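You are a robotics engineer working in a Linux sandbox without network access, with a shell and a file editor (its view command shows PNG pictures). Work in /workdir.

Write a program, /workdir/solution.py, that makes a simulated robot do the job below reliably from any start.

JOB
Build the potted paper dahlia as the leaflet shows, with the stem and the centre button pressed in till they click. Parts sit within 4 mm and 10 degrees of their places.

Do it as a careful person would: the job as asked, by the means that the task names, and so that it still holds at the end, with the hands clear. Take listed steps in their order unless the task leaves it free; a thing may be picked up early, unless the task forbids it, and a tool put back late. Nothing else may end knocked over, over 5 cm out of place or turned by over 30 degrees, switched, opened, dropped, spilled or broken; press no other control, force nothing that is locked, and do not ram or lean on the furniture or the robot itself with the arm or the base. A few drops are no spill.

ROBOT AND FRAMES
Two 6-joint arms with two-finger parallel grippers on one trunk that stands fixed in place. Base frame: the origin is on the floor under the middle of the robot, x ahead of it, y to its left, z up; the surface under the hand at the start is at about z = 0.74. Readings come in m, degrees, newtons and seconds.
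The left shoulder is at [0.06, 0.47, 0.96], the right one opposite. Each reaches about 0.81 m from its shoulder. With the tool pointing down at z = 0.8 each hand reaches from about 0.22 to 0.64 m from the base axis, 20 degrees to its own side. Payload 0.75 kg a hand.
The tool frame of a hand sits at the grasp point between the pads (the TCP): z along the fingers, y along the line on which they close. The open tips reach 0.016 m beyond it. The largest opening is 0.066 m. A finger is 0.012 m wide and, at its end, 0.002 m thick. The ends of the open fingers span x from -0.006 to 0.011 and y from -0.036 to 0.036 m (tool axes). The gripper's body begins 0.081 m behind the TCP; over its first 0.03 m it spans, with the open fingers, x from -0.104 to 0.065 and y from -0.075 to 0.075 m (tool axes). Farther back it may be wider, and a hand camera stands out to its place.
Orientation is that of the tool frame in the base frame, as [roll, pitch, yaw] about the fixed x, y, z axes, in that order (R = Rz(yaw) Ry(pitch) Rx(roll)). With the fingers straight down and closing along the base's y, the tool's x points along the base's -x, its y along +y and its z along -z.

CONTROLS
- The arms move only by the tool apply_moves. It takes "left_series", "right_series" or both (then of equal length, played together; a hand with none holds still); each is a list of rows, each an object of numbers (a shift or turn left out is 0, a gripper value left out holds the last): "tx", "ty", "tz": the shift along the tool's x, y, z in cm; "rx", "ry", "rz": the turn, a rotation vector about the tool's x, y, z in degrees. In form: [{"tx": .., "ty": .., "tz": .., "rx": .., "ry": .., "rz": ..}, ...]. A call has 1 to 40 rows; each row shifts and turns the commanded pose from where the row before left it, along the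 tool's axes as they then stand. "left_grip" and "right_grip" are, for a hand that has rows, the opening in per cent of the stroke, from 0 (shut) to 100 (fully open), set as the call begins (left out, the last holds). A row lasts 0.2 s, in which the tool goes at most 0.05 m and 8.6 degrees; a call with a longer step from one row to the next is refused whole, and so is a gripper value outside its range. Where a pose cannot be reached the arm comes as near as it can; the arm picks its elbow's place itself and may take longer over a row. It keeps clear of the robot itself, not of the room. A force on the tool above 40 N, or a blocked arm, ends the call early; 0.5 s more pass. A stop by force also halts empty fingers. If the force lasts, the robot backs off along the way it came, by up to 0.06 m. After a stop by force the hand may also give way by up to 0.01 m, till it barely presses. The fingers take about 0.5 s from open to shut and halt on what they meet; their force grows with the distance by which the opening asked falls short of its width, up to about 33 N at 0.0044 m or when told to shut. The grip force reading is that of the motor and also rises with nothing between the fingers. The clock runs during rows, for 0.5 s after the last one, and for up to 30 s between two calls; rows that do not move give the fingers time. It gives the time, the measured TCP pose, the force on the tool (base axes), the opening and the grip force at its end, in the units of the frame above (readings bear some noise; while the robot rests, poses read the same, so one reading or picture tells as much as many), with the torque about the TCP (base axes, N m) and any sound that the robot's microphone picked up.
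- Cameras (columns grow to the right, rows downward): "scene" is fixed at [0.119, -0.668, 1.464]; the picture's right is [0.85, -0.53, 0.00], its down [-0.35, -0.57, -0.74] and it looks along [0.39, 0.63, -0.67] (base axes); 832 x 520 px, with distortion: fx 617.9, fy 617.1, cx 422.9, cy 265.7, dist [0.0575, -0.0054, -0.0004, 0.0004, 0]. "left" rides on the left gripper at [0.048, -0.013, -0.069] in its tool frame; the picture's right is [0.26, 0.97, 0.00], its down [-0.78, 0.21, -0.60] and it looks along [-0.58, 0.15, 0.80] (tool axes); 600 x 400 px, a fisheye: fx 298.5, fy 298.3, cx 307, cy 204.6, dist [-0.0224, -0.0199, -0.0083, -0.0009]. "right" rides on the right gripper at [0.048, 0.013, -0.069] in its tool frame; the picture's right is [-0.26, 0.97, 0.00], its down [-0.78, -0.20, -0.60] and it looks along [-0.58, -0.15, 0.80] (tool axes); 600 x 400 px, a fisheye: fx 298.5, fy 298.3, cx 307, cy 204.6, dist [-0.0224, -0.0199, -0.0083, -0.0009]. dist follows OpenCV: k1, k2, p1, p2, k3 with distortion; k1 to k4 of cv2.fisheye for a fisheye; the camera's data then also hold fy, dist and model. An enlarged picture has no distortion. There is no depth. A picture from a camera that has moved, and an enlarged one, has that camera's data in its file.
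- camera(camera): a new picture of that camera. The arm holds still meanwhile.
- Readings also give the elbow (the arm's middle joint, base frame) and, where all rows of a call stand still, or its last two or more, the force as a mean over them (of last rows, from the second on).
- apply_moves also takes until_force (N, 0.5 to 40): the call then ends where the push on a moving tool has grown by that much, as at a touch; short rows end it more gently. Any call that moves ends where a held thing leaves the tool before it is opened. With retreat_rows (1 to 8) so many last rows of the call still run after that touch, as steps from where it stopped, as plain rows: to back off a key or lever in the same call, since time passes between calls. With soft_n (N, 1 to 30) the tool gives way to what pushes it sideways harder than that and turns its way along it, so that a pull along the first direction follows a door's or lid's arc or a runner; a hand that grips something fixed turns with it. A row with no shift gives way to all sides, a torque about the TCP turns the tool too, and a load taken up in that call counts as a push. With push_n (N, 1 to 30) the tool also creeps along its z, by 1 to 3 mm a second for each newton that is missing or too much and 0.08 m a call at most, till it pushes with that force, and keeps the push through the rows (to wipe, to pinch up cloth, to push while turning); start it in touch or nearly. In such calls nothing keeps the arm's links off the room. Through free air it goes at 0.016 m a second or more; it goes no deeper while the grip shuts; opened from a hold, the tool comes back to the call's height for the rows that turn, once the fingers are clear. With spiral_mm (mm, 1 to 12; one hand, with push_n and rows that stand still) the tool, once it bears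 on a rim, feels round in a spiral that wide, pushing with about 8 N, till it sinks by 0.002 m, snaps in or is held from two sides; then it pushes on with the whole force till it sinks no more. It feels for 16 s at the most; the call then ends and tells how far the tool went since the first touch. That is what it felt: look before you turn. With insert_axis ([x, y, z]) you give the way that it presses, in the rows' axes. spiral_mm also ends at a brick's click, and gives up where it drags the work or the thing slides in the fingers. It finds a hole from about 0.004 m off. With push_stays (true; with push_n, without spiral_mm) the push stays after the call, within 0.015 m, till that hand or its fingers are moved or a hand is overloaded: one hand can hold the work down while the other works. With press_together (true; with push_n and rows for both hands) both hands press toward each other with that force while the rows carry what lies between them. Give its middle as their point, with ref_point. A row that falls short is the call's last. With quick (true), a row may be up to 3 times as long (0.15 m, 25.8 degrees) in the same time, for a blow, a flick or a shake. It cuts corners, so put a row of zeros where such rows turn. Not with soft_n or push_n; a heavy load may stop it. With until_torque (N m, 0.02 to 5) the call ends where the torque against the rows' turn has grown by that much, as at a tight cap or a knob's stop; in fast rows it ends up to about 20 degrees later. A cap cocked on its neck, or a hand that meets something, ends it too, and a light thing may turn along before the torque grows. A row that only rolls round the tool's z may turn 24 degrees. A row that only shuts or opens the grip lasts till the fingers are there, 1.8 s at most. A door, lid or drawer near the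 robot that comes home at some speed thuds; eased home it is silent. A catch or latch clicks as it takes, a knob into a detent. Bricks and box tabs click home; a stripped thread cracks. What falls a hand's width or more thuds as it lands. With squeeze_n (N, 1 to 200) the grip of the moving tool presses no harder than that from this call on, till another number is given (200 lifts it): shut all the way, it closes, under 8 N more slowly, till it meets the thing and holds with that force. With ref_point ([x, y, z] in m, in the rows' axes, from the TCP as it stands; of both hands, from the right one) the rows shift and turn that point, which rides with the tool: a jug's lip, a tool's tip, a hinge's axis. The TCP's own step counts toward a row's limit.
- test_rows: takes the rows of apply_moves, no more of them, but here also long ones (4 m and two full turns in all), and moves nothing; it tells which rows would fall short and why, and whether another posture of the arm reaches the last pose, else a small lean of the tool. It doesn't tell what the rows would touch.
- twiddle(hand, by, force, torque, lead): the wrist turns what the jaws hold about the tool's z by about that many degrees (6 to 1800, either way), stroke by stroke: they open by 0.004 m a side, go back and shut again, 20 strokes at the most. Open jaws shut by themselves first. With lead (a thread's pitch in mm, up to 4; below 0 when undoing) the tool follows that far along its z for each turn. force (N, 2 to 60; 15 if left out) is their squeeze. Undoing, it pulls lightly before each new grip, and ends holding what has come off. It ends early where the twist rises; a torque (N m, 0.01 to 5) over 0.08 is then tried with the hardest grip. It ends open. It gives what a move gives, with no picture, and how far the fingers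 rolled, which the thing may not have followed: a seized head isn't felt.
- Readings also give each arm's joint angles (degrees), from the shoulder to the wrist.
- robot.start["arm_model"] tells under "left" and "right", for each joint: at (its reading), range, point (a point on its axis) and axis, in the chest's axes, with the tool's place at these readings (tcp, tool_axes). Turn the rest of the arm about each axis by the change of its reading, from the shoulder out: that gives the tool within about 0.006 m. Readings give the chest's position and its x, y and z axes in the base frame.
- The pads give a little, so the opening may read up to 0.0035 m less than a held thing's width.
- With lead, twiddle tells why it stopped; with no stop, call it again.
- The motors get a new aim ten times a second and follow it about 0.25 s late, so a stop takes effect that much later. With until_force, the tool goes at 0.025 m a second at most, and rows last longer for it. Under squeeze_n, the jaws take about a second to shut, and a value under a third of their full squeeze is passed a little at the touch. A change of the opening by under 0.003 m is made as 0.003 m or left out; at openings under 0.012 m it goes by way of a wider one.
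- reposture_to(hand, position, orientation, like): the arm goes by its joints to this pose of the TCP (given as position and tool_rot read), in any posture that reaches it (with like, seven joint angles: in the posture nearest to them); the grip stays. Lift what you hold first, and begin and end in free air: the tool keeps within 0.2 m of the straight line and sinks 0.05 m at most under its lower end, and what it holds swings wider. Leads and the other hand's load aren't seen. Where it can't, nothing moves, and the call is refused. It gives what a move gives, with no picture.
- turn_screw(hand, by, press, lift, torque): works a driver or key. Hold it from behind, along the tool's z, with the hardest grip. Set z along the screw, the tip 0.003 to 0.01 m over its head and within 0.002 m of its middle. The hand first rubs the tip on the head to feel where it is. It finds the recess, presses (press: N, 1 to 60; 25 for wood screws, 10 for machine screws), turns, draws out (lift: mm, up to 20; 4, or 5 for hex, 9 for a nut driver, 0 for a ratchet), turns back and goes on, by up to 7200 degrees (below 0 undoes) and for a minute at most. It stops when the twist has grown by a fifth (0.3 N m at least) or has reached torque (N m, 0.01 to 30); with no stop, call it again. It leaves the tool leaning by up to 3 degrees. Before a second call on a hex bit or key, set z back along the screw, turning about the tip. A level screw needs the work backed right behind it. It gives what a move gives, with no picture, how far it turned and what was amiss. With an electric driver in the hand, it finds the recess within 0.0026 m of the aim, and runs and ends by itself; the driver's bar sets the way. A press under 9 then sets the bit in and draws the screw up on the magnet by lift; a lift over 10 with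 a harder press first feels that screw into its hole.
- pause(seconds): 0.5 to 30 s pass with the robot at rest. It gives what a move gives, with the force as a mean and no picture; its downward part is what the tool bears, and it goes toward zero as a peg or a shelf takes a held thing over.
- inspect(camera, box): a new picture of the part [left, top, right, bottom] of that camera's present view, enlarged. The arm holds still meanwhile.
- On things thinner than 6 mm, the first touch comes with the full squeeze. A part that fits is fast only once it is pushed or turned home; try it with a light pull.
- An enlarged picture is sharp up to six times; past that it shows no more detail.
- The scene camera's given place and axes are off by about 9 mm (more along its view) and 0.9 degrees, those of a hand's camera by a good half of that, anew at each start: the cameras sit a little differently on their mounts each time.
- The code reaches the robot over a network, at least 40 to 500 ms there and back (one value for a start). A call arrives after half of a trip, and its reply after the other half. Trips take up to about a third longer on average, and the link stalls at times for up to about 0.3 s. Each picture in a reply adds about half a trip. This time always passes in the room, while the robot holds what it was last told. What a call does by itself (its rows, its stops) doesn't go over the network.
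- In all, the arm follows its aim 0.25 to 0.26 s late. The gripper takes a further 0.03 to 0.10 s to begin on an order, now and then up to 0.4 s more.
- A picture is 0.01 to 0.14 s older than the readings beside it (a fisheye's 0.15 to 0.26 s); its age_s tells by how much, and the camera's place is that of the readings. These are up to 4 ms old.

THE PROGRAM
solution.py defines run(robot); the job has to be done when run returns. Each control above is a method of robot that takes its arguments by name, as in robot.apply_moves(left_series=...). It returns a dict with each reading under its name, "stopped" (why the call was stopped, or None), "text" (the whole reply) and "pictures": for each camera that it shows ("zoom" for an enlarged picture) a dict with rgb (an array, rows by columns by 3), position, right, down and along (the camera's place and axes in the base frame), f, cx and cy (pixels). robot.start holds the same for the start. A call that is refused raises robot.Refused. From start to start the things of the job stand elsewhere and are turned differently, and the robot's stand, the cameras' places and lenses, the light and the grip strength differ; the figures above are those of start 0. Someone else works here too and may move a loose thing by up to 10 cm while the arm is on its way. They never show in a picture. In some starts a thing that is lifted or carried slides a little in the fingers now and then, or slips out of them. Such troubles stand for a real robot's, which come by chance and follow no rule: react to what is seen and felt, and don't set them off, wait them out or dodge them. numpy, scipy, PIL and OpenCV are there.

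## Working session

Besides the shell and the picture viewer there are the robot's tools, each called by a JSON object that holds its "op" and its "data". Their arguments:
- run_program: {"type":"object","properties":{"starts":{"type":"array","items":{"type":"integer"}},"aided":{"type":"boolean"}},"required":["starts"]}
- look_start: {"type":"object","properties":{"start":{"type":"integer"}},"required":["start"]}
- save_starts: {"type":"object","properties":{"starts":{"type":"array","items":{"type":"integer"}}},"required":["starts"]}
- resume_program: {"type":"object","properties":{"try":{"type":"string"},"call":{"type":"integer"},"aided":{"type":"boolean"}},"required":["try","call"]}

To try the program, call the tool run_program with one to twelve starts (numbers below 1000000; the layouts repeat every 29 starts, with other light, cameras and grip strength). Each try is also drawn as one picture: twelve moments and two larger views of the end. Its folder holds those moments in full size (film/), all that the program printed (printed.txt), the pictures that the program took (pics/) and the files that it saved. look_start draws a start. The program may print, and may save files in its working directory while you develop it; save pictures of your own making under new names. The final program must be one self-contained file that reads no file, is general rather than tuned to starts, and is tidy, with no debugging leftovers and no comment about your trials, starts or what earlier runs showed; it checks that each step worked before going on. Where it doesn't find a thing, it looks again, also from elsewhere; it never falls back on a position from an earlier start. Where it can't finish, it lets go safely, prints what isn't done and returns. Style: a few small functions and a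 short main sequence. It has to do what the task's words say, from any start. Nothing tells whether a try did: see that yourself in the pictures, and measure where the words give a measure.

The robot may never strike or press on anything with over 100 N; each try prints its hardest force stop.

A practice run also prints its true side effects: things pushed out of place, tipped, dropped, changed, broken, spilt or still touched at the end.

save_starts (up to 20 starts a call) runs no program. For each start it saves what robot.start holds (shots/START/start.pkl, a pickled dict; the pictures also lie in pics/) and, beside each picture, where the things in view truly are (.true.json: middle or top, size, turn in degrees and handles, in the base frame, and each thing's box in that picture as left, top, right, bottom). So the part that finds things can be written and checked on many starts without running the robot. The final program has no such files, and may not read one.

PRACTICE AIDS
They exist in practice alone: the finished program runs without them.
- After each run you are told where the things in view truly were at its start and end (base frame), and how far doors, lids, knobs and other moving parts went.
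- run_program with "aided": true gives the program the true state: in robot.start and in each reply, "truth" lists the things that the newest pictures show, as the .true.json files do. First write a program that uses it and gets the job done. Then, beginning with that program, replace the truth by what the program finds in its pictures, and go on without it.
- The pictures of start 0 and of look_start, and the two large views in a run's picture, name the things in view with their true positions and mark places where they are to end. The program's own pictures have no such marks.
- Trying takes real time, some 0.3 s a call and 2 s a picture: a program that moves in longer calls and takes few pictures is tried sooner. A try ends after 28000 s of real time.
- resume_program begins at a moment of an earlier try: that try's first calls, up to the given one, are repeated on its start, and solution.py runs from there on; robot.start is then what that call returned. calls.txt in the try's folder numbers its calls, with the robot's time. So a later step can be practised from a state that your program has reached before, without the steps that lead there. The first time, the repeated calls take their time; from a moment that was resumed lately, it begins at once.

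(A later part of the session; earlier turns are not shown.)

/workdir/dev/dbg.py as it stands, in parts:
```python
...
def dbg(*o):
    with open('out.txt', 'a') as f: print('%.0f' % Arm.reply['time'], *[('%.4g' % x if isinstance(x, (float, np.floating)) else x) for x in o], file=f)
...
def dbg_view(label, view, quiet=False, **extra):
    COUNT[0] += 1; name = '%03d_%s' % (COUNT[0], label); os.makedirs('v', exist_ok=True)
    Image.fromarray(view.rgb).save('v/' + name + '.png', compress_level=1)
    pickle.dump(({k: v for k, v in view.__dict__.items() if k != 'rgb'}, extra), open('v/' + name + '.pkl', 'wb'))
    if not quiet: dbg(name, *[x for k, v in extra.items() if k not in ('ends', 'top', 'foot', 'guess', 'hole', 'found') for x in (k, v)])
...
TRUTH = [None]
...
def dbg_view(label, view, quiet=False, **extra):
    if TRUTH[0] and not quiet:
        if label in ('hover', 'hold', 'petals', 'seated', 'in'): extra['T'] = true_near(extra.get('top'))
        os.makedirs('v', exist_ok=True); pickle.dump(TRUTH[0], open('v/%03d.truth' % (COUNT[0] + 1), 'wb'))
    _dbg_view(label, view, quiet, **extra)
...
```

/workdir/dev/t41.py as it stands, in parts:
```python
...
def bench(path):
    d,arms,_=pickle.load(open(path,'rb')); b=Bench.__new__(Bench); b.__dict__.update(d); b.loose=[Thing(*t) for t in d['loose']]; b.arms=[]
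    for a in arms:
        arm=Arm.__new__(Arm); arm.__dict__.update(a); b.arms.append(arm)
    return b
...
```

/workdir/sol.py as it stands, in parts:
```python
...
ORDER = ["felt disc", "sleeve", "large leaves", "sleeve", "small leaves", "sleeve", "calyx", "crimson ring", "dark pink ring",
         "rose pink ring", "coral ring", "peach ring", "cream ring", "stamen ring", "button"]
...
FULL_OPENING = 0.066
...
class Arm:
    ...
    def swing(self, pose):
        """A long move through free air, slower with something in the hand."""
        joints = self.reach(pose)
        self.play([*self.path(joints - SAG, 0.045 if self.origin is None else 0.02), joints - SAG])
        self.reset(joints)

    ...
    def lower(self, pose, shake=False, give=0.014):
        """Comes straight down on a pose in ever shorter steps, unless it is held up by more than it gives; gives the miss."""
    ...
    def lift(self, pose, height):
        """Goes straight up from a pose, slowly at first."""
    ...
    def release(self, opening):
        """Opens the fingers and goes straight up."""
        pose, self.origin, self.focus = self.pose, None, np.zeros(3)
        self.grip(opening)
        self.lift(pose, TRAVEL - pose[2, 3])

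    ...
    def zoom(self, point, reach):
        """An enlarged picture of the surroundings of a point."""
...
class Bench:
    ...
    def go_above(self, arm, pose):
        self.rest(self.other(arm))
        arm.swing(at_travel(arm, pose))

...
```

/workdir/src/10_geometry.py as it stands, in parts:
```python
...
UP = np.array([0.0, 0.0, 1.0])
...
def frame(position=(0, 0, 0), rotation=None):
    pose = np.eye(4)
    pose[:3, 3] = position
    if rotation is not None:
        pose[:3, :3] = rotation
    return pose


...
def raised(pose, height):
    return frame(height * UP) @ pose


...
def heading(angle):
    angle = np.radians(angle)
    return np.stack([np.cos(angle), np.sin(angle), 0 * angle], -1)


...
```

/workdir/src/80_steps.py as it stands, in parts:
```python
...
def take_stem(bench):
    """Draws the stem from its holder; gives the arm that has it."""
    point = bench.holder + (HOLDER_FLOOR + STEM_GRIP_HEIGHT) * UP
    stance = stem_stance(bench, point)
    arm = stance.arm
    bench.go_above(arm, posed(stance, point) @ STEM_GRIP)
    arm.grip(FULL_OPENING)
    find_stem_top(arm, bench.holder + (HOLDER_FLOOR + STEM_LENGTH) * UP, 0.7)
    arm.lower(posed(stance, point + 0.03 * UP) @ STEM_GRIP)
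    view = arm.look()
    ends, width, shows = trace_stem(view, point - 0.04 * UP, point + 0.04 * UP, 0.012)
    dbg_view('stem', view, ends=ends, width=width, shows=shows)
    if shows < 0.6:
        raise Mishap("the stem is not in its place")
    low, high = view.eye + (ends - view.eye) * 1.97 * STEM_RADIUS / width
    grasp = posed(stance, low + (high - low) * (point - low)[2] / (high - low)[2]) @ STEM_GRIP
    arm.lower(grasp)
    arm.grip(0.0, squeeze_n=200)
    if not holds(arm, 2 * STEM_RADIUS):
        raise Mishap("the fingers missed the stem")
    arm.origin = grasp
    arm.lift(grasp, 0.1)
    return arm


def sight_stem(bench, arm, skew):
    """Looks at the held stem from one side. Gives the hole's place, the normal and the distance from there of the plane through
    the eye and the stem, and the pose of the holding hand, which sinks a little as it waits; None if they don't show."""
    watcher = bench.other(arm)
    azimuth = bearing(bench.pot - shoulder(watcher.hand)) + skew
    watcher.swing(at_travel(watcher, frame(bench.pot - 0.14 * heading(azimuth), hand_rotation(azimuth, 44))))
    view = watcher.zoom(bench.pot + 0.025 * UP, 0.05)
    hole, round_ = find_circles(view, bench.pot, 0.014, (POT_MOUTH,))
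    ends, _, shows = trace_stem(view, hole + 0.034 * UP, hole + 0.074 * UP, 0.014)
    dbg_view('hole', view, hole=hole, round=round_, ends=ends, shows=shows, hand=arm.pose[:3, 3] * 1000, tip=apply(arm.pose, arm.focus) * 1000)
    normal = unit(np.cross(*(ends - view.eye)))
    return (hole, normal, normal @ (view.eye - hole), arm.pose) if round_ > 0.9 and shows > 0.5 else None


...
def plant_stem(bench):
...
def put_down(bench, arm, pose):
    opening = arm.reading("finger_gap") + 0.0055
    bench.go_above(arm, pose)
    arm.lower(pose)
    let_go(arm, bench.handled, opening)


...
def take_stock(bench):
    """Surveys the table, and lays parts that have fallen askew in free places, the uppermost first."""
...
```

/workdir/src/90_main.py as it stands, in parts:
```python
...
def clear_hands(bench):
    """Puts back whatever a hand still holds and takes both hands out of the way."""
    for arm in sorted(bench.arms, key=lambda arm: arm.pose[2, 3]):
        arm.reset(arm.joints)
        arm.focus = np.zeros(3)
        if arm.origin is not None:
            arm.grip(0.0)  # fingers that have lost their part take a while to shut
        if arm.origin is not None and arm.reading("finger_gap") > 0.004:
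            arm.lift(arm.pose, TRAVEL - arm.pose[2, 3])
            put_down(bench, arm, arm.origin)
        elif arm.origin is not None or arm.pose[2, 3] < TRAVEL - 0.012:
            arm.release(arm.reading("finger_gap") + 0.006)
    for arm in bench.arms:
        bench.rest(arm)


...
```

```bash
cd /workdir && cat src/30_find.py; cat src/70_bench.py
```

```text
# ---------------------------------------------------------------- finding things on the table

Sighting = namedtuple("Sighting", "name position turn view whole")
Thing = namedtuple("Thing", "name position turn votes lean", defaults=(0, LEVEL))
PLAN_STEP = 0.001


def colour_masks(tone):
    """Where each colour of the kit is, from tones relative to the table's."""
    red, yellow, light = tone[..., 0], tone[..., 1], tone[..., 2]
    warm, rich = red - 0.8 * yellow, red + yellow
    return {
        "wood": (abs(warm) < 0.1) & (rich > -0.22) & (rich < 0.6) & (light > -1.0),
        "green": (red < -0.15) & (yellow > -0.1) & (warm < -0.2) & (light > -2.8),
        "yellow": (red > -0.15) & (yellow > 0.45) & (light > -1.1),
        "pink": (red > 0.15) & (yellow < -0.17) & (warm > 0.33),
        "coral": (warm > 0.15) & (yellow > -0.25) & (light > -1.0),
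        "brown": (warm > 0.08) & (rich > 0.04) & (light < -0.2),
        "grey": (warm > 0.02) & (warm < 0.3) & (rich < 0.08) & (light < -0.35) & (light > -1.6),
        "white": (rich < -0.2) & (light > -0.25),
    }


def outlines(mask, seam):
    """The outer outlines of a mask's blobs, after closing its seams."""
    mask = cv2.morphologyEx(mask.astype(np.uint8), cv2.MORPH_CLOSE, cv2.getStructuringElement(cv2.MORPH_ELLIPSE, (seam, seam)))
    return [c for c in cv2.findContours(mask, cv2.RETR_LIST, cv2.CHAIN_APPROX_NONE)[0] if cv2.contourArea(c, True) < -80]


def surroundings(outline, mask):
    """The share of a band round an outline that lies in the mask."""
    left, top, width, height = cv2.boundingRect(outline)
    if min(left, top) < 8 or max(left + width, top + height) > len(mask) - 8:
        return 0.0
    band = np.zeros((height + 16, width + 16), np.uint8)
    for thickness, value in ((13, 1), (7, 0), (-1, 0)):
        cv2.drawContours(band, [outline], 0, value, thickness, offset=(8 - left, 8 - top))
    return mask[top - 8:top + height + 8, left - 8:left + width + 8][band > 0].mean()


def coloured_things(view, grid, masks):
    """Parts that stand out by their colour, told apart by their size."""
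    for colour in masks.keys() & {part.colour for part in PARTS.values()}:
        for outline in outlines(masks[colour], 7 if colour == "green" else 3):
            moments = cv2.moments(outline)
            spot = grid[0, 0] + np.array([moments["m10"], moments["m01"], 0]) / moments["m00"] * PLAN_STEP
            width, length = np.sort(cv2.minAreaRect(outline)[1]) * PLAN_STEP
            slant = apart(spot, view.eye) / (view.eye[2] - spot[2])
            fits = []
            for name, part in PARTS.items():
                scale = (view.eye[2] - TABLE - part.rim) / (view.eye[2] - spot[2])
                stretch = 1.5 * part.rim * slant if part.length < 0.06 else 0.0
                misfit = max(abs(length * scale - part.length - stretch) / (0.1 * part.length + 0.005),
                             abs(width * scale - part.width) / (0.1 * part.width + 0.005))
                if part.colour == colour and misfit < 1 and moments["m00"] * PLAN_STEP ** 2 > 0.45 * length * width:
                    fits.append((misfit, name, view.eye + (spot - view.eye) * scale))
            if fits and slant < 1.3:
                _, name, position = min(fits)
                clear = surroundings(outline, ~masks["white"] if name == "pot" else masks["wood"])
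                axis = 0.5 * bearing((moments["mu20"] - moments["mu02"], 2 * moments["mu11"]))
                if clear > 0.7:
                    yield Sighting(name, position, axis, view, clear > 0.93)


def pale_rings(view, grid, tone, masks):
    """The peach and cream rings are nearly the table's colour, so they are found by their bright hubs."""
    radius = apart(plan_grid(np.zeros(3), 0.046, PLAN_STEP), 0)
    bore, hub, foot = (((radius >= low) & (radius < high)).astype(np.float32) for low, high in ((0, 0.003), (0.005, 0.0075), (0.009, 0.012)))
    light, half = np.ascontiguousarray(tone[..., 2]), len(radius) // 2
    bore, hub, foot = (cv2.filter2D(light, -1, band[half - 12:half + 13, half - 12:half + 13] / band.sum()) for band in (bore, hub, foot))
    score = np.minimum(0.5 * (hub - bore), hub - foot + 0.02)
    peaks = (score > 0.05) & (score == cv2.dilate(score, np.ones((21, 21)))) & (hub > -0.5)
    for row, column in np.argwhere(peaks[half:-half, half:-half]):
        window = np.s_[row:row + len(radius), column:column + len(radius)]
        petals, table = (radius > 0.012) & (radius < 0.019), (radius > 0.038) & (radius < 0.046) & masks["wood"][window]
        foreign = (masks["green"] | masks["yellow"])[window][radius < 0.019].any() or np.percentile(light[window][petals], 10) < -1.0
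        if table.sum() > 1500 and not foreign:
            red, yellow, _ = np.median(tone[window][petals], axis=0) - np.median(tone[window][table], axis=0)
            warm, rich = red - 0.8 * yellow, red + yellow
            name = "peach ring" if 0.045 < warm < 0.19 and rich > -0.05 else "cream ring" if abs(warm) < 0.04 and rich < -0.03 else None
            if name:
                yield Sighting(name, grid[row + half, column + half], 0.0, view, False)


def sightings(view):
    """The parts that a picture shows on the table."""
    grid = plan_grid(np.r_[view.eye[:2], TABLE + 0.01], min(0.45, 1.5 * (view.eye[2] - TABLE)), PLAN_STEP)
    tone = view.tone_at(grid)
    masks = colour_masks(tone)
    return [*coloured_things(view, grid, masks), *pale_rings(view, grid, tone, masks)]


def gather(seen):
    """The things that sightings agree on, best seen first; their positions are the middles of their tops."""
    seen, things = sorted(seen, key=lambda s: not s.whole), []
    while seen:
        groups = [[s for s in seen if s.name == seed.name and apart(s.position, seed.position) < 0.011] for seed in seen]
        group = max(groups, key=lambda g: sum(1 + s.whole for s in g))
        best = [s for s in group if s.whole == group[0].whole]
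        part, top = PARTS[group[0].name], np.r_[np.median([s.position[:2] for s in best], axis=0), TABLE + PARTS[group[0].name].height]
        turns = np.array([petal_turn(s.view, np.r_[s.position[:2], top[2]], part) if part.tips > 2 else s.turn for s in best])
        mean_turn = np.degrees(np.angle(np.exp(1j * np.radians(part.tips * turns)).sum())) / max(part.tips, 1)
        things.append(Thing(group[0].name, top, mean_turn, sum(1 + s.whole for s in group)))
        seen = [s for s in seen if apart(s.position, top) > 0.5 * part.width + 0.006]
    return things


def votes_for(colour, views, grid):
    """How many of the views show that colour at each point of the grid."""
    return sum(colour_masks(view.tone_at(grid, 0.3))[colour].astype(np.float32) for view in views)


def table_outline(views):
    """The outline of the table's free top."""
    grid = plan_grid(np.array([0.45, 0.05, TABLE]), 0.5, 0.004)
    seeing = sum(view.sample(grid).any(axis=-1).astype(int) for view in views)
    outline = max(outlines(votes_for("wood", views, grid) >= np.maximum(0.5 * seeing, 2), 3), key=cv2.contourArea)
    return grid[outline[..., 1], outline[..., 0], :2].astype(np.float32)


def find_upright_stem(views, middle, reach, heights):
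    """Points of the stem at these heights, where views from different places all show green; None if there is none."""
    grid = plan_grid(np.r_[middle[:2], 0], reach, 0.002)
    votes = np.array([votes_for("green", views, grid + height * UP) for height in heights])
    score = cv2.GaussianBlur(np.min([cv2.dilate(v, np.ones((3, 3))) for v in votes], axis=0), (0, 0), 1.5)
    near = apart(grid, grid.reshape(-1, 3)[score.argmax()]) < 0.011
    weights = [np.maximum(v[near] - 0.6 * v[near].max(), 0) for v in votes]
    if score.max() < 1.7:
        return None
    return np.array([w @ grid[near] / w.sum() + height * UP for w, height in zip(weights, heights)])


def leaflet_columns(views):
    """The leaning leaflet as upright columns (x, y, radius, top), from the line where wood turns to white."""
    grid = plan_grid(np.array([0.65, 0.05, TABLE]), 0.42, 0.006)
    white, wood = votes_for("white", views, grid), votes_for("wood", views, grid)
    slope = np.stack(np.gradient((white - wood) / (white + wood + 1))[::-1], -1).reshape(-1, 2)
    points, edges = grid.reshape(-1, 3), []
    for angle in range(-48, 49, 3):
        rise = np.maximum(slope @ heading(angle)[:2], 0) ** 2
        lines = (points @ heading(angle) / 0.01 + 100).astype(int)
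        on = lines == np.bincount(lines, rise).argmax()
        edges.append((rise[on].sum(), angle, rise[on] @ points[on] / (rise[on].sum() + 1e-9)))
    _, angle, middle = max(edges)
    return np.array([[*(middle + (back + 0.012) * heading(angle) + along * heading(angle + 90))[:2], 0.014, TABLE + 1.73 * (back + 0.012)]
                     for back in np.arange(0, 0.15, 0.02) for along in np.arange(-0.24, 0.25, 0.02)])


# ---------------------------------------------------------------- what is where, and which way to take it

# x, y (to the hand's own side), z, skew and tilt of the poses from which the table is surveyed
LOOKOUTS = [(0.30, 0.14, 1.03, -20, 26), (0.38, 0.30, 1.06, -55, 42), (0.55, 0.28, 1.03, -25, 32), (0.45, 0.08, 1.04, -45, 40),
            (0.32, 0.12, 1.03, 60, 24), (0.36, 0.02, 1.06, 25, 44), (0.53, 0.12, 1.03, 50, 30), (0.48, 0.28, 1.03, 20, 40),
            (0.28, 0.28, 1.03, 35, 35)]
THREADING_TILTS = (30, 35, 26, 40, 21)
TILTS = (*THREADING_TILTS, 44, 14)
SIDEWAYS_TILTS = (-47, -53, -60, -70)
GUIDED = 0.085  # how far a hand can go down the stem before its camera comes near the top


def perch(arm, x, y, z, skew, tilt):
    point = np.array([x, -SIDE[arm.hand] * y, z])
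    return frame(point, hand_rotation(bearing(point - shoulder(arm.hand)) - SIDE[arm.hand] * skew, tilt))


def resting(arm):
    return perch(arm, 0.25, 0.42, 1.05, -25 if arm.aim[5] > 0 else 25, 20)


class Bench:
    """The robot's arms and all that is known of the table."""

    def __init__(self, robot):
        self.arms = [Arm(robot, hand) for hand in SIDE]
        self.loose, self.built, self.views = [], [], []
        self.misses = []  # place, hand and azimuth of each grasp that failed
        self.pot = self.holder = self.leaflet = self.table = self.turn = None
        self.planted = self.clicked = False
        self.handled, self.offered = None, False  # the name of the part that was taken last, and whether it has got to the stem
        for arm in self.arms:
            arm.reset(arm.reach(resting(arm)))

    def rest(self, arm):
        if apart(arm.pose[:3, 3], resting(arm)[:3, 3]) > 0.03:
            if arm.pose[2, 3] < TRAVEL - 0.012:
                arm.lift(arm.pose, TRAVEL - arm.pose[2, 3])
            arm.swing(resting(arm))

    def go_above(self, arm, pose):
        self.rest(self.other(arm))
        arm.swing(at_travel(arm, pose))

    def find_pot(self, arm):
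        """Looks for the pot with one hand."""
        seen = []
        for lookout in (LOOKOUTS[0], LOOKOUTS[4], LOOKOUTS[8]):
            arm.swing(perch(arm, *lookout))
            seen += sightings(arm.look())
        self.pot = next((thing.position for thing in gather(seen) if thing.name == "pot"), self.pot)

    def other(self, arm):
        return self.arms[arm is self.arms[0]]

    def survey(self):
        """Looks at the table from all sides and finds everything anew; the first time it also calibrates the arms."""
        shots = []
        for arm in self.arms:
            self.rest(self.other(arm))
            arm.grip(FULL_OPENING)
            for lookout in LOOKOUTS:
                arm.swing(perch(arm, *lookout))
                shots.append((arm, arm.shoot()))
            self.rest(arm)
        if not self.views:
            calibrate(self.arms, shots)
        self.views = [arm.view_of(picture) for arm, picture in shots]
        dbg_views('survey', self.views)
        things = [thing for thing in gather([s for view in self.views for s in sightings(view)]) if thing.votes > 2]
        if self.leaflet is None:
            self.leaflet, self.table = leaflet_columns(self.views), table_outline(self.views)
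        if self.planted and self.stack < STEM_TOP - 0.03:
            stem = find_upright_stem(self.views, self.pot, 0.16, [max(self.stack, STEM_TOP - 0.06) + 0.004, STEM_TOP - 0.004])
            self.pot = self.pot if stem is None else np.r_[stem[1, :2], PLASTER]
        elif not self.planted:
            self.pot = next((thing.position for thing in things if thing.name == "pot"), None)
            stem = find_upright_stem(self.views, np.array([0.5, 0.05]), 0.4, TABLE + np.array([0.07, 0.12, 0.17, 0.21]))
            self.holder = None if stem is None else np.r_[stem[1, :2], TABLE]
        dbg('survey', self.pot, self.holder, *[f'\n   {t.name} {t.position * 1000} {t.turn:.0f} {t.votes}' for t in things])
        if self.holder is None or self.pot is None:
            raise Mishap("the stem or the pot is not to be seen")
        self.find_parts(things)

    def find_parts(self, things):
        """Lists the parts that are still wanted. One that shows badly, or may have fallen, is sought by its hub."""
        if any([t.name] == self.built[-1:] != ["sleeve"] and leaning(self.views, t.name, t.position) for t in things):
            self.built = self.built[:-1]  # the top layer has come off again
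        wanted, self.loose = ORDER[len(self.built):], []
        seen = [thing for name in set(wanted) for thing in [t for t in things if t.name == name][:wanted.count(name)]]
        for thing in seen:
            if thing.name == "sleeve":
                thing = toppled(self.views, thing) or thing
            elif thing.name == self.handled:
                thing = leaning(self.views, thing.name, thing.position)
            if thing and all(apart(middle_of(thing), middle_of(other)) > 0.008 for other in self.loose):
                self.loose.append(thing)
        hubs = self.stray_hubs() if self.lost else []
        for misfit, name, index in sorted((tone_misfit(self.views, hub, name), name, index) for name in set(self.lost) for index, hub in enumerate(hubs)):
            if misfit < 0.25 and name in self.lost and all(np.linalg.norm(t.position - hubs[index]) > 0.008 for t in self.loose):
                self.loose.extend(filter(None, [leaning(self.views, name, hubs[index])]))
        self.loose.extend(t for t in seen if t.name in self.lost and t.name != "sleeve")
        if self.offered and self.handled in self.lost and self.shows_on_top(self.handled):
            self.count_in(self.handled)
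        dbg('parts', 'lost', self.lost, 'built', len(self.built), [(t.name, t.position * 1000, turn_of(t.lean)) for t in self.loose if askew(t)])
        self.offered = False

    def stray_hubs(self):
        """Round things on the table and on the flower, apart from the holes of the pot and the holder."""
        hubs = round_things(self.views, np.array([0.45, 0.06]), 0.4, TABLE + np.arange(0.009, 0.05, 0.005))
        hubs += round_things(self.views, self.pot, 0.11, np.arange(SOIL + 0.004, self.stack + 0.04, 0.005))
        if "felt disc" in self.lost:
            hubs += round_things(self.views, np.array([0.45, 0.06]), 0.4, [TABLE + PARTS["felt disc"].height], [PARTS["felt disc"].hub])
        return [hub for hub in hubs if apart(hub, np.array([self.pot, self.holder])).min() > 0.01 and self.inside(hub) > -0.005]

    def shows_on_top(self, name):
        """Whether a part's hub shows where the next layer belongs, by its colour and, unless it is domed, by its outline."""
        views = looking_down(self.views, self.seat)
        outlined = (agreed_circles(views, self.seat + rise * UP, (PARTS[name].hub,), LEVEL)[1] > 0.45 for rise in (-0.002, 0.0, 0.002))
        return tone_misfit(views, self.seat, name) < 0.35 and (name == "button" or any(outlined))

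    def count_in(self, name):
        self.built, self.handled, self.offered = [*self.built, name], None, False
        self.clicked = self.clicked and name != "button"

    def count_out(self):
        """Takes the top layer for lost, until a survey shows where it is."""
        self.built, self.handled, self.offered, self.clicked = self.built[:-1], self.built[-1], True, True

    @property
    def lost(self):
        return list((Counter(ORDER[len(self.built):]) - Counter(thing.name for thing in self.loose)).elements())

    @property
    def seat(self):
        """Where the next layer's top belongs."""
        return np.r_[self.pot[:2], self.stack + PARTS[ORDER[len(self.built)]].height]

    @property
    def top(self):
        return np.r_[self.pot[:2], STEM_TOP]

    @property
    def stack(self):
        return seat_height(len(self.built))

    def fixtures(self):
        stem = [] if self.planted else [[*self.holder[:2], 0.008, TABLE + 0.23]]
        return np.vstack([self.leaflet, [*self.holder[:2], 0.04, TABLE + 0.037], *stem])

    def flower(self, layers):
        """The pot and the stem with so many layers, as upright columns."""
        columns, top = [[*self.pot[:2], 0.046, TABLE + 0.05], [*self.pot[:2], 0.008, STEM_TOP]], SOIL
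        for name in ORDER[:layers]:
            top += PARTS[name].height
            columns.extend(footprint(Thing(name, np.r_[self.pot[:2], top], self.turn + PARTS[name].turn, 0)))
        return np.array(columns)

    @property
    def finished(self):
        return self.clicked and self.built == ORDER

    @property
    def layers(self):
        return len(self.built) if self.planted else None

    def obstacles(self, thing, layers):
        """All but this part that stands about with so many layers on the stem, or with the stem still in its holder."""
        others = [footprint(t) for t in self.loose if t.name in ORDER[layers:] and apart(middle_of(t), middle_of(thing)) > 0.001]
        if layers is None:
            return np.vstack([self.fixtures(), self.flower(0)[:1], *others])
        return np.vstack([self.fixtures()[:len(self.leaflet) + 1], self.flower(layers), *others])

    def ways_to(self, thing, tilts, layers):
        """Stances to take a loose part, if possible unlike those in which the fingers have missed it."""
        ways = stances(self.arms, pinch_point(thing), SIDEWAYS_TILTS if lying(thing) else tilts, self.obstacles(thing, layers), thing.lean)
        misses = [(hand, azimuth) for place, hand, azimuth in self.misses if apart(place, thing.position) < 0.01]
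        return [way for way in ways if all(way.arm.hand != hand or abs(wrap(way.azimuth - azimuth)) > 14 for hand, azimuth in misses)] or ways

    def ways_to_shift(self, thing):
        """Stances to take a lying sleeve without standing it up, best by its flanks or by its ends."""
        ways = stances(self.arms, pinch_point(thing), (*TILTS, 1), self.obstacles(thing, self.layers))
        ways = [way._replace(strain=way.strain + abs(wrap(way.azimuth - bearing(thing.lean[:, 2]), 90)) / 12) for way in ways]
        return sorted(ways, key=lambda way: way.strain)

    def way_out(self, thing, layers):
        """The shift that gets a part out from under the robot's deck or the flower."""
        if under_deck(thing):
            return (under_deck(thing) + 0.006) * heading(0)
        outward, flower = heading(bearing(thing.position - self.pot)), self.flower(layers or 0)[2:]
        shift = np.zeros(3)
        while overlap(footprint(thing._replace(position=thing.position + shift)), flower[flower[:, 3] > thing.position[2]], 0.003):
            shift = shift + 0.005 * outward
        return shift

    def release_point(self, layer):
        """Where the fingertips let go of a layer."""
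        drop = 0.007 if ORDER[layer] in CUPS else 0.004
        return np.r_[self.pot[:2], max(seat_height(layer) + PARTS[ORDER[layer]].pinch + drop, STEM_TOP - GUIDED)]

    def route(self, thing, layer):
        """The best pair of stances to take a part and to thread it as that layer, turned as the leaflet shows; None if there is none."""
        if askew(thing) or self.way_out(thing, layer).any():
            return None
        part, point = PARTS[thing.name], self.release_point(layer)
        puts = stances(self.arms, point, THREADING_TILTS, self.leaflet)
        routes = []
        for take in self.ways_to(thing, THREADING_TILTS, layer):
            for put in puts:
                off = wrap(thing.turn + put.azimuth - take.azimuth - self.turn - part.turn, period(part)) if part.tips else 0.0
                if put.arm is take.arm and put.tilt == take.tilt and abs(off) < 1.6 and take.strain + put.strain < TIGHT:
                    roll = skew_side(take, thing.position) != skew_side(put, point)
                    routes.append((take.strain + put.strain + 1.5 * roll, take, put))
        return min(routes, key=lambda route: route[0], default=None)

    def next_part(self):
        """The loose part that goes on next, with its route."""
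        layer = len(self.built)
        choices = [(thing, self.route(thing, layer)) for thing in self.loose if thing.name == ORDER[layer]]
        if not choices:
            raise Mishap(f"the {ORDER[layer]} is not to be seen")
        return min(choices, key=lambda choice: choice[1][0] if choice[1] else np.inf)

    def choose_turn(self):
        """Turns the flower so that both pairs of leaves are easy to put on, and else as the leaflet does."""
        scores = {}
        for self.turn in range(0, 180, 15):
            routes = [self.route(thing, ORDER.index(thing.name)) for thing in self.loose if PARTS[thing.name].tips == 2]
            scores[self.turn] = sum(route[0] if route else 10.0 for route in routes) + abs(self.turn - 90) / 200
        self.turn = min(scores, key=scores.get)

    def hemmed_in(self, thing):
        """Whether the growing flower would leave the hands no room at a part."""
        layer = last_layer(thing.name)
        return self.way_out(thing, layer).any() or self.effort(thing, layer) >= TIGHT

    def effort(self, thing, layers):
        return min((way.strain for way in self.ways_to(thing, TILTS, layers)), default=np.inf)

    def inside(self, spot):
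        """How far a spot is from the table's edge."""
        return cv2.pointPolygonTest(self.table, spot[:2].tolist(), True)

    def has_room(self, spot, radius, obstacles):
        return self.inside(spot) > max(0.7 * radius, 0.03) and not overlap(np.array([[*spot[:2], radius]]), obstacles, 0.012)

    def free_spots(self, thing, arm):
        """Places on the table for a part's top, best first: near to where it is and to the arms, and not too near to the pot."""
        part, obstacles = PARTS[thing.name], self.obstacles(thing, self.layers)
        threaders = [put.arm for put in stances(self.arms, self.release_point(last_layer(thing.name)), THREADING_TILTS, self.leaflet)[:1]]
        spots = np.array(list(product(np.arange(0.235, 0.6, 0.025), np.arange(-0.3, 0.41, 0.025), [TABLE + part.height])))
        costs = apart(spots, thing.position) + 3 * np.maximum(0.19 - apart(spots, self.pot), 0)
        costs += sum(5 * np.maximum(apart(spots, shoulder(each.hand)) - 0.57, 0) for each in [arm, *threaders])
        return [spot for spot in spots[np.argsort(costs)] if self.has_room(spot, max(part.width / 2, 0.016), obstacles)]

    def better_place(self, thing, ways):
        """One of these stances to take a part, one to put it down where it is handier, and the part as it lies there; None if there are none."""
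        obstacles, takes = self.obstacles(thing, self.layers), {(way.arm, way.tilt): way for way in ways[::-1]}
        for take in sorted(takes.values(), key=lambda way: way.strain)[:3]:
            shifted = lying(thing) and take.tilt > 0
            for spot in self.free_spots(thing, take.arm)[:25]:
                tilts = take.tilt + np.array([0] if take.tilt > 0 else [0, 10, 18])
                drops = stances([take.arm], pinch_point(Thing(thing.name, spot, 0.0)), tilts, obstacles)
                for drop in drops[:24:4] if shifted or PARTS[thing.name].tips == 2 else drops[:1]:
                    swung = drop.azimuth - take.azimuth
                    moved = Thing(thing.name, spot, thing.turn + swung, 0, about_z(swung) @ thing.lean @ about_z(-swung) if shifted else LEVEL)
                    if drop.strain < TIGHT and not overlap(footprint(moved), obstacles, 0.008) and self.handy(moved):
                        return take, drop, moved
        return None

    def handy(self, thing):
        """Whether a part has a route to the stem, or if it lies on its side, whether it can be stood up."""
        if lying(thing):
            return any(way.strain < 0.5 * TIGHT for end in both_ends(thing) for way in self.ways_to(end, TILTS, self.layers))
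        return self.route(thing, last_layer(thing.name)) is not None
```

```bash
cd /workdir && python - <<'E'
def edit(p,a,b):
    s=open(p).read(); assert s.count(a)==1,(a,s.count(a)); open(p,'w').write(s.replace(a,b))
edit('src/80_steps.py',"if round_ > 0.9 and shows > 0.5","if round_ > 0.85 and shows > 0.5")
edit('src/80_steps.py','''def sight_stem(bench, arm, skew):''','''def put_stem_back(bench, arm):
    """Feels for the holder's hole, in rings round the place where the stem was drawn from it."""
    bench.go_above(arm, arm.origin)
    arm.lower(raised(arm.origin, 0.04))
    for shift in [np.zeros(3), *0.003 * heading(np.arange(0, 360, 60)), *0.006 * heading(np.arange(0, 360, 30))]:
        pose = frame(shift) @ arm.origin
        arm.lift(pose, 0.04)
        dbg('feel', shift * 1000)
        if arm.lower(pose, give=0.004)[2] < 0.012:
            break
    arm.release(FULL_OPENING)


def sight_stem(bench, arm, skew):''')
edit('src/90_main.py','''            put_down(bench, arm, arm.origin)
''','''            if bench.handled:
                put_down(bench, arm, arm.origin)
            else:
                put_stem_back(bench, arm)
''')
edit('src/80_steps.py','''    arm.origin = grasp
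    arm.lift(grasp, 0.1)''','''    arm.origin, bench.handled = grasp, None
    arm.lift(grasp, 0.1)''')
E
cat > dev/e32.py <<'E'

def build(bench):
    take_stock(bench)
    rng = np.random.default_rng(int(bench.pot[0] * 1e5))
    for size in (0.0, 0.004):
        arm = take_stem(bench)
        arm.swing(raised(frame(bench.pot - bench.holder) @ arm.origin, 0.06))
        off = size * heading(rng.uniform(0, 360)); arm.origin = frame(off) @ arm.origin
        dbg('OFFSET', off * 1000)
        clear_hands(bench)
        v = arm.zoom(bench.holder + 0.1 * UP, 0.1); dbg_view('back', v)
        t = TRUTH[0]; t = t['things'] if isinstance(t, dict) else t
        dbg('BACK', [(x['centre'], x['tilt']) for x in t if 'flower stem' == x['name']])
    plant_stem(bench)
    dbg('PLANTED', bench.clicked)
    bench.built, bench.clicked = list(ORDER), True
E
cat dev/e19.py; cat dev/build.sh; grep -n "def heading" -A4 src/10_geometry.py; bash dev/build.sh dev/dbg.py dev/e19.py dev/e32.py; python -c "import solution"
```

```text
MISHAPS = 7
#!/bin/bash
# usage: dev/build.sh [extra files...]  -> solution.py
cd /workdir; cat src/*.py "$@" > solution.py; python -m py_compile solution.py
54:def heading(angle):
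55-    angle = np.radians(angle)
56-    return np.stack([np.cos(angle), np.sin(angle), 0 * angle], -1)
57-
58-
```

{"op": "run_program", "data": {"starts": [175,170,3,7,11,14], "aided": true}}

```text
start 175: the program ran to its end; ended at 458 s after 365 calls; force stops 0; side effects: none; picture: runs/054_start175/film.png
truly, at the start (base frame, m): weighted clay pot middle [0.457, 0.021, 0.765], turned -91.0 degrees; felt soil disc middle [0.342, 0.018, 0.745], turned 107.0 degrees; stem sleeve middle [0.339, -0.105, 0.75], turned -48.0 degrees; large leaf pair middle [0.582, 0.194, 0.746], turned 86.0 degrees; stem sleeve middle [0.497, 0.161, 0.75], turned -167.0 degrees; small leaf pair middle [0.466, -0.249, 0.746], turned -102.0 degrees; stem sleeve middle [0.267, -0.013, 0.75], turned -40.0 degrees; star calyx middle [0.258, 0.078, 0.746], turned 108.0 degrees; crimson petal ring middle [0.353, 0.26, 0.745], turned -83.0 degrees; dark pink petal ring middle [0.621, -0.246, 0.746], turned 10.0 degrees; rose pink petal ring middle [0.294, -0.222, 0.748], turned -95.0 degrees; coral petal ring middle [0.486, 0.266, 0.749], turned -2.0 degrees; peach petal ring middle [0.494, -0.127, 0.749], turned -163.0 degrees; cream petal ring middle [0.443, 0.144, 0.749], turned 81.0 degrees; stamen ring middle [0.269, -0.058, 0.745], turned -131.0 degrees; flower stem middle [0.567, 0.004, 0.858], turned -11.0 degrees
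truly, at the end (base frame, m): weighted clay pot middle [0.457, 0.021, 0.765], turned -91.0 degrees; felt soil disc middle [0.342, 0.018, 0.745], turned 107.0 degrees; stem sleeve middle [0.339, -0.105, 0.75], turned -48.0 degrees; large leaf pair middle [0.582, 0.194, 0.746], turned 86.0 degrees; stem sleeve middle [0.497, 0.161, 0.75], turned -167.0 degrees; small leaf pair middle [0.466, -0.249, 0.746], turned -102.0 degrees; stem sleeve middle [0.267, -0.013, 0.75], turned -40.0 degrees; star calyx middle [0.258, 0.078, 0.746], turned 108.0 degrees; crimson petal ring middle [0.353, 0.26, 0.745], turned -83.0 degrees; dark pink petal ring middle [0.621, -0.246, 0.746], turned 10.0 degrees; rose pink petal ring middle [0.294, -0.222, 0.748], turned -95.0 degrees; coral petal ring middle [0.486, 0.266, 0.749], turned -2.0 degrees; peach petal ring middle [0.494, -0.127, 0.749], turned -163.0 degrees; cream petal ring middle [0.443, 0.144, 0.749], turned 81.0 degrees; stamen ring middle [0.269, -0.058, 0.745], turned -131.0 degrees; flower stem middle [0.457, 0.021, 0.866], turned -2.0 degrees
The dahlia is built.

start 170: the program ran to its end; ended at 997 s after 599 calls; force stops 0; side effects: none; picture: runs/054_start170/film.png
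truly, at the start (base frame, m): weighted clay pot middle [0.422, 0.029, 0.765], turned 173.0 degrees; felt soil disc middle [0.314, -0.003, 0.745], turned 141.0 degrees; stem sleeve middle [0.267, -0.089, 0.75], turned 153.0 degrees; large leaf pair middle [0.605, 0.297, 0.746], turned -77.0 degrees; stem sleeve middle [0.48, 0.174, 0.75], turned -129.0 degrees; small leaf pair middle [0.425, -0.166, 0.746], turned -90.0 degrees; stem sleeve middle [0.38, -0.104, 0.75], turned 13.0 degrees; star calyx middle [0.331, 0.166, 0.746], turned 180.0 degrees; crimson petal ring middle [0.287, 0.287, 0.745], turned -83.0 degrees; dark pink petal ring middle [0.523, -0.228, 0.746], turned -15.0 degrees; rose pink petal ring middle [0.304, -0.194, 0.748], turned -37.0 degrees; coral petal ring middle [0.458, 0.268, 0.749], turned 67.0 degrees; peach petal ring middle [0.535, -0.091, 0.749], turned 5.0 degrees; cream petal ring middle [0.422, 0.151, 0.749], turned 175.0 degrees; stamen ring middle [0.523, 0.119, 0.745], turned 132.0 degrees; flower stem middle [0.595, 0.132, 0.858], turned -11.0 degrees
truly, at the end (base frame, m): weighted clay pot middle [0.422, 0.029, 0.765], turned 173.0 degrees; felt soil disc middle [0.314, -0.003, 0.745], turned 141.0 degrees; stem sleeve middle [0.267, -0.089, 0.75], turned 153.0 degrees; large leaf pair middle [0.605, 0.297, 0.746], turned -77.0 degrees; stem sleeve middle [0.48, 0.174, 0.75], turned -129.0 degrees; small leaf pair middle [0.425, -0.166, 0.746], turned -90.0 degrees; stem sleeve middle [0.38, -0.104, 0.75], turned 13.0 degrees; star calyx middle [0.331, 0.166, 0.746], turned 180.0 degrees; crimson petal ring middle [0.287, 0.287, 0.745], turned -83.0 degrees; dark pink petal ring middle [0.523, -0.228, 0.746], turned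 -15.0 degrees; rose pink petal ring middle [0.304, -0.194, 0.748], turned -37.0 degrees; coral petal ring middle [0.458, 0.268, 0.749], turned 67.0 degrees; peach petal ring middle [0.535, -0.091, 0.749], turned 5.0 degrees; cream petal ring middle [0.422, 0.151, 0.749], turned 175.0 degrees; stamen ring middle [0.523, 0.119, 0.745], turned 132.0 degrees; flower stem middle [0.631, 0.041, 0.744], turned -165.0 degrees
Starting over, because the stem's top is not in its place.
Starting over, because the stem's top is not in its place.
Starting over, because the stem's top is not in its place.
Starting over, because the stem's top is not in its place.
Starting over, because the stem's top is not in its place.
Starting over, because the stem's top is not in its place.
Starting over, because the stem's top is not in its place.
Not done: the stem, felt disc, sleeve, large leaves, sleeve, small leaves, sleeve, calyx, crimson ring, dark pink ring, rose pink ring, coral ring, peach ring, cream ring, stamen ring, button, the last click.

start 3: the program ran to its end; ended at 866 s after 564 calls; force stops 0; side effects: none; picture: runs/054_start3/film.png
truly, at the start (base frame, m): weighted clay pot middle [0.434, 0.071, 0.765], turned 98.0 degrees; felt soil disc middle [0.223, 0.124, 0.745], turned 165.0 degrees; stem sleeve middle [0.297, -0.006, 0.75], turned -53.0 degrees; large leaf pair middle [0.538, 0.319, 0.746], turned -99.0 degrees; stem sleeve middle [0.339, 0.169, 0.75], turned -58.0 degrees; small leaf pair middle [0.371, -0.138, 0.746], turned -109.0 degrees; stem sleeve middle [0.427, 0.297, 0.75], turned -26.0 degrees; star calyx middle [0.236, 0.228, 0.746], turned 165.0 degrees; crimson petal ring middle [0.262, 0.389, 0.745], turned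 -90.0 degrees; dark pink petal ring middle [0.495, -0.117, 0.746], turned -71.0 degrees; rose pink petal ring middle [0.239, -0.088, 0.748], turned -75.0 degrees; coral petal ring middle [0.421, 0.391, 0.749], turned 41.0 degrees; peach petal ring middle [0.422, 0.175, 0.749], turned -93.0 degrees; cream petal ring middle [0.307, 0.1, 0.749], turned -174.0 degrees; stamen ring middle [0.532, 0.048, 0.745], turned 73.0 degrees; flower stem middle [0.54, 0.15, 0.858], turned -15.0 degrees
truly, at the end (base frame, m): weighted clay pot middle [0.434, 0.071, 0.765], turned 98.0 degrees; felt soil disc middle [0.223, 0.124, 0.745], turned 165.0 degrees; stem sleeve middle [0.297, -0.006, 0.75], turned -53.0 degrees; large leaf pair middle [0.538, 0.319, 0.746], turned -99.0 degrees; stem sleeve middle [0.339, 0.169, 0.75], turned -58.0 degrees; small leaf pair middle [0.371, -0.138, 0.746], turned -109.0 degrees; stem sleeve middle [0.427, 0.297, 0.75], turned -26.0 degrees; star calyx middle [0.236, 0.228, 0.746], turned 165.0 degrees; crimson petal ring middle [0.262, 0.389, 0.745], turned -90.0 degrees; dark pink petal ring middle [0.495, -0.117, 0.746], turned -71.0 degrees; rose pink petal ring middle [0.239, -0.088, 0.748], turned -75.0 degrees; coral petal ring middle [0.421, 0.391, 0.749], turned 41.0 degrees; peach petal ring middle [0.422, 0.175, 0.749], turned -93.0 degrees; cream petal ring middle [0.307, 0.1, 0.749], turned -174.0 degrees; stamen ring middle [0.532, 0.048, 0.745], turned 73.0 degrees; flower stem middle [0.48, 0.048, 0.744], turned -165.0 degrees
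Starting over, because the stem's top is not in its place.
Starting over, because the stem or the pot is not to be seen.
Starting over, because the stem or the pot is not to be seen.
Starting over, because the stem or the pot is not to be seen.
Starting over, because the stem or the pot is not to be seen.
Starting over, because the stem or the pot is not to be seen.
Starting over, because the stem or the pot is not to be seen.
Not done: the stem, felt disc, sleeve, large leaves, sleeve, small leaves, sleeve, calyx, crimson ring, dark pink ring, rose pink ring, coral ring, peach ring, cream ring, stamen ring, button, the last click.

start 7: the program ran to its end; ended at 1067 s after 578 calls; force stops 0; side effects: none; picture: runs/054_start7/film.png
truly, at the start (base frame, m): weighted clay pot middle [0.393, 0.154, 0.765], turned 0.0 degrees; felt soil disc middle [0.372, 0.054, 0.745], turned 22.0 degrees; stem sleeve middle [0.322, 0.123, 0.75], turned -172.0 degrees; large leaf pair middle [0.627, 0.358, 0.746], turned 97.0 degrees; stem sleeve middle [0.506, 0.246, 0.75], turned 100.0 degrees; small leaf pair middle [0.463, -0.04, 0.746], turned -89.0 degrees; stem sleeve middle [0.287, -0.146, 0.75], turned 12.0 degrees; star calyx middle [0.321, 0.31, 0.746], turned -112.0 degrees; crimson petal ring middle [0.344, 0.443, 0.745], turned -88.0 degrees; dark pink petal ring middle [0.578, -0.101, 0.746], turned 36.0 degrees; rose pink petal ring middle [0.366, -0.049, 0.748], turned -95.0 degrees; coral petal ring middle [0.476, 0.41, 0.749], turned -21.0 degrees; peach petal ring middle [0.63, 0.119, 0.749], turned 175.0 degrees; cream petal ring middle [0.409, 0.267, 0.749], turned -162.0 degrees; stamen ring middle [0.473, 0.191, 0.745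], turned 135.0 degrees; flower stem middle [0.63, 0.22, 0.858], turned -12.0 degrees
truly, at the end (base frame, m): weighted clay pot middle [0.393, 0.154, 0.765], turned 0.0 degrees; felt soil disc middle [0.372, 0.054, 0.745], turned 22.0 degrees; stem sleeve middle [0.322, 0.123, 0.75], turned -172.0 degrees; large leaf pair middle [0.627, 0.358, 0.746], turned 97.0 degrees; stem sleeve middle [0.506, 0.246, 0.75], turned 100.0 degrees; small leaf pair middle [0.463, -0.04, 0.746], turned -89.0 degrees; stem sleeve middle [0.287, -0.146, 0.75], turned 12.0 degrees; star calyx middle [0.321, 0.31, 0.746], turned -112.0 degrees; crimson petal ring middle [0.344, 0.443, 0.745], turned -88.0 degrees; dark pink petal ring middle [0.578, -0.101, 0.746], turned 36.0 degrees; rose pink petal ring middle [0.366, -0.049, 0.748], turned -95.0 degrees; coral petal ring middle [0.476, 0.41, 0.749], turned -21.0 degrees; peach petal ring middle [0.63, 0.119, 0.749], turned 175.0 degrees; cream petal ring middle [0.409, 0.267, 0.749], turned -162.0 degrees; stamen ring middle [0.473, 0.191, 0.745], turned 135.0 degrees; flower stem middle [0.694, 0.122, 0.744], turned 14.0 degrees
Starting over, because the stem is not in its place.
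Starting over, because the stem or the pot is not to be seen.
Starting over, because the stem or the pot is not to be seen.
Starting over, because the stem or the pot is not to be seen.
Starting over, because the stem or the pot is not to be seen.
Starting over, because the stem or the pot is not to be seen.
Starting over, because the stem or the pot is not to be seen.
Not done: the stem, felt disc, sleeve, large leaves, sleeve, small leaves, sleeve, calyx, crimson ring, dark pink ring, rose pink ring, coral ring, peach ring, cream ring, stamen ring, button, the last click.

start 11: the program ran to its end; ended at 1233 s after 747 calls; force stops 0; side effects: none; picture: runs/054_start11/film.png
truly, at the start (base frame, m): weighted clay pot middle [0.454, 0.099, 0.765], turned -14.0 degrees; felt soil disc middle [0.295, -0.104, 0.745], turned -1.0 degrees; stem sleeve middle [0.353, -0.034, 0.75], turned 21.0 degrees; large leaf pair middle [0.599, 0.289, 0.746], turned 1.0 degrees; stem sleeve middle [0.432, -0.009, 0.75], turned 162.0 degrees; small leaf pair middle [0.398, -0.157, 0.746], turned -92.0 degrees; stem sleeve middle [0.332, 0.051, 0.75], turned 152.0 degrees; star calyx middle [0.27, 0.11, 0.746], turned -165.0 degrees; crimson petal ring middle [0.307, 0.269, 0.745], turned -94.0 degrees; dark pink petal ring middle [0.526, -0.204, 0.746], turned 99.0 degrees; rose pink petal ring middle [0.277, -0.273, 0.748], turned 108.0 degrees; coral petal ring middle [0.455, 0.292, 0.749], turned 98.0 degrees; peach petal ring middle [0.543, -0.008, 0.749], turned 86.0 degrees; cream petal ring middle [0.599, 0.193, 0.749], turned 16.0 degrees; stamen ring middle [0.245, -0.005, 0.745], turned -36.0 degrees; flower stem middle [0.56, 0.11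, 0.858], turned 17.0 degrees
truly, at the end (base frame, m): weighted clay pot middle [0.454, 0.099, 0.765], turned -14.0 degrees; felt soil disc middle [0.295, -0.104, 0.745], turned -1.0 degrees; stem sleeve middle [0.353, -0.034, 0.75], turned 21.0 degrees; large leaf pair middle [0.599, 0.289, 0.746], turned 1.0 degrees; stem sleeve middle [0.432, -0.009, 0.75], turned 162.0 degrees; small leaf pair middle [0.398, -0.157, 0.746], turned -92.0 degrees; stem sleeve middle [0.332, 0.051, 0.75], turned 152.0 degrees; star calyx middle [0.27, 0.11, 0.746], turned -165.0 degrees; crimson petal ring middle [0.307, 0.269, 0.745], turned -94.0 degrees; dark pink petal ring middle [0.526, -0.204, 0.746], turned 99.0 degrees; rose pink petal ring middle [0.277, -0.273, 0.748], turned 108.0 degrees; coral petal ring middle [0.455, 0.292, 0.749], turned 98.0 degrees; peach petal ring middle [0.543, -0.008, 0.749], turned 86.0 degrees; cream petal ring middle [0.599, 0.193, 0.749], turned 16.0 degrees; stamen ring middle [0.245, -0.005, 0.745], turned -36.0 degrees; flower stem middle [0.599, 0.005, 0.762], turned -148.0 degrees
Starting over, because the stem is not in its place.
Starting over, because the stem is not in its place.
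Starting over, because the stem is not in its place.
Starting over, because the stem is not in its place.
Starting over, because the stem is not in its place.
Starting over, because the stem is not in its place.
Starting over, because the stem is not in its place.
Not done: the stem, felt disc, sleeve, large leaves, sleeve, small leaves, sleeve, calyx, crimson ring, dark pink ring, rose pink ring, coral ring, peach ring, cream ring, stamen ring, button, the last click.

start 14: the program ran to its end; ended at 782 s after 547 calls; force stops 0; side effects: none; picture: runs/054_start14/film.png
truly, at the start (base frame, m): weighted clay pot middle [0.46, -0.068, 0.765], turned -85.0 degrees; felt soil disc middle [0.329, -0.143, 0.745], turned -137.0 degrees; stem sleeve middle [0.297, -0.207, 0.75], turned 144.0 degrees; large leaf pair middle [0.583, 0.167, 0.746], turned -103.0 degrees; stem sleeve middle [0.572, 0.051, 0.75], turned -12.0 degrees; small leaf pair middle [0.413, -0.225, 0.746], turned -94.0 degrees; stem sleeve middle [0.464, -0.144, 0.75], turned -64.0 degrees; star calyx middle [0.35, 0.033, 0.746], turned -170.0 degrees; crimson petal ring middle [0.304, 0.156, 0.745], turned 15.0 degrees; dark pink petal ring middle [0.523, -0.331, 0.746], turned -160.0 degrees; rose pink petal ring middle [0.278, -0.336, 0.748], turned 95.0 degrees; coral petal ring middle [0.465, 0.167, 0.749], turned 53.0 degrees; peach petal ring middle [0.592, -0.191, 0.749], turned 42.0 degrees; cream petal ring middle [0.466, 0.054, 0.749], turned 49.0 degrees; stamen ring middle [0.49, -0.204, 0.745], turned 95.0 degrees; flower stem middle [0.584, -0.008, 0.858], turned 31.0 degrees
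truly, at the end (base frame, m): weighted clay pot middle [0.46, -0.068, 0.765], turned -85.0 degrees; felt soil disc middle [0.329, -0.143, 0.745], turned -137.0 degrees; stem sleeve middle [0.297, -0.207, 0.75], turned 144.0 degrees; large leaf pair middle [0.583, 0.167, 0.746], turned -103.0 degrees; stem sleeve middle [0.572, 0.051, 0.75], turned -12.0 degrees; small leaf pair middle [0.413, -0.225, 0.746], turned -94.0 degrees; stem sleeve middle [0.464, -0.144, 0.75], turned -64.0 degrees; star calyx middle [0.35, 0.033, 0.746], turned -170.0 degrees; crimson petal ring middle [0.304, 0.156, 0.745], turned 15.0 degrees; dark pink petal ring middle [0.523, -0.331, 0.746], turned -160.0 degrees; rose pink petal ring middle [0.278, -0.336, 0.748], turned 95.0 degrees; coral petal ring middle [0.462, 0.168, 0.751], turned 59.0 degrees; peach petal ring middle [0.592, -0.191, 0.749], turned 42.0 degrees; cream petal ring middle [0.466, 0.054, 0.749], turned 49.0 degrees; stamen ring middle [0.49, -0.204, 0.745], turned 95.0 degrees; flower stem middle [0.523, 0.074, 0.765], turned -14.0 degrees
Starting over, because the stem's top is not in its place.
Starting over, because the stem or the pot is not to be seen.
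Starting over, because the stem or the pot is not to be seen.
Starting over, because the stem or the pot is not to be seen.
Starting over, because the stem or the pot is not to be seen.
Starting over, because the stem or the pot is not to be seen.
Starting over, because the stem or the pot is not to be seen.
Not done: the stem, felt disc, sleeve, large leaves, sleeve, small leaves, sleeve, calyx, crimson ring, dark pink ring, rose pink ring, coral ring, peach ring, cream ring, stamen ring, button, the last click.
```

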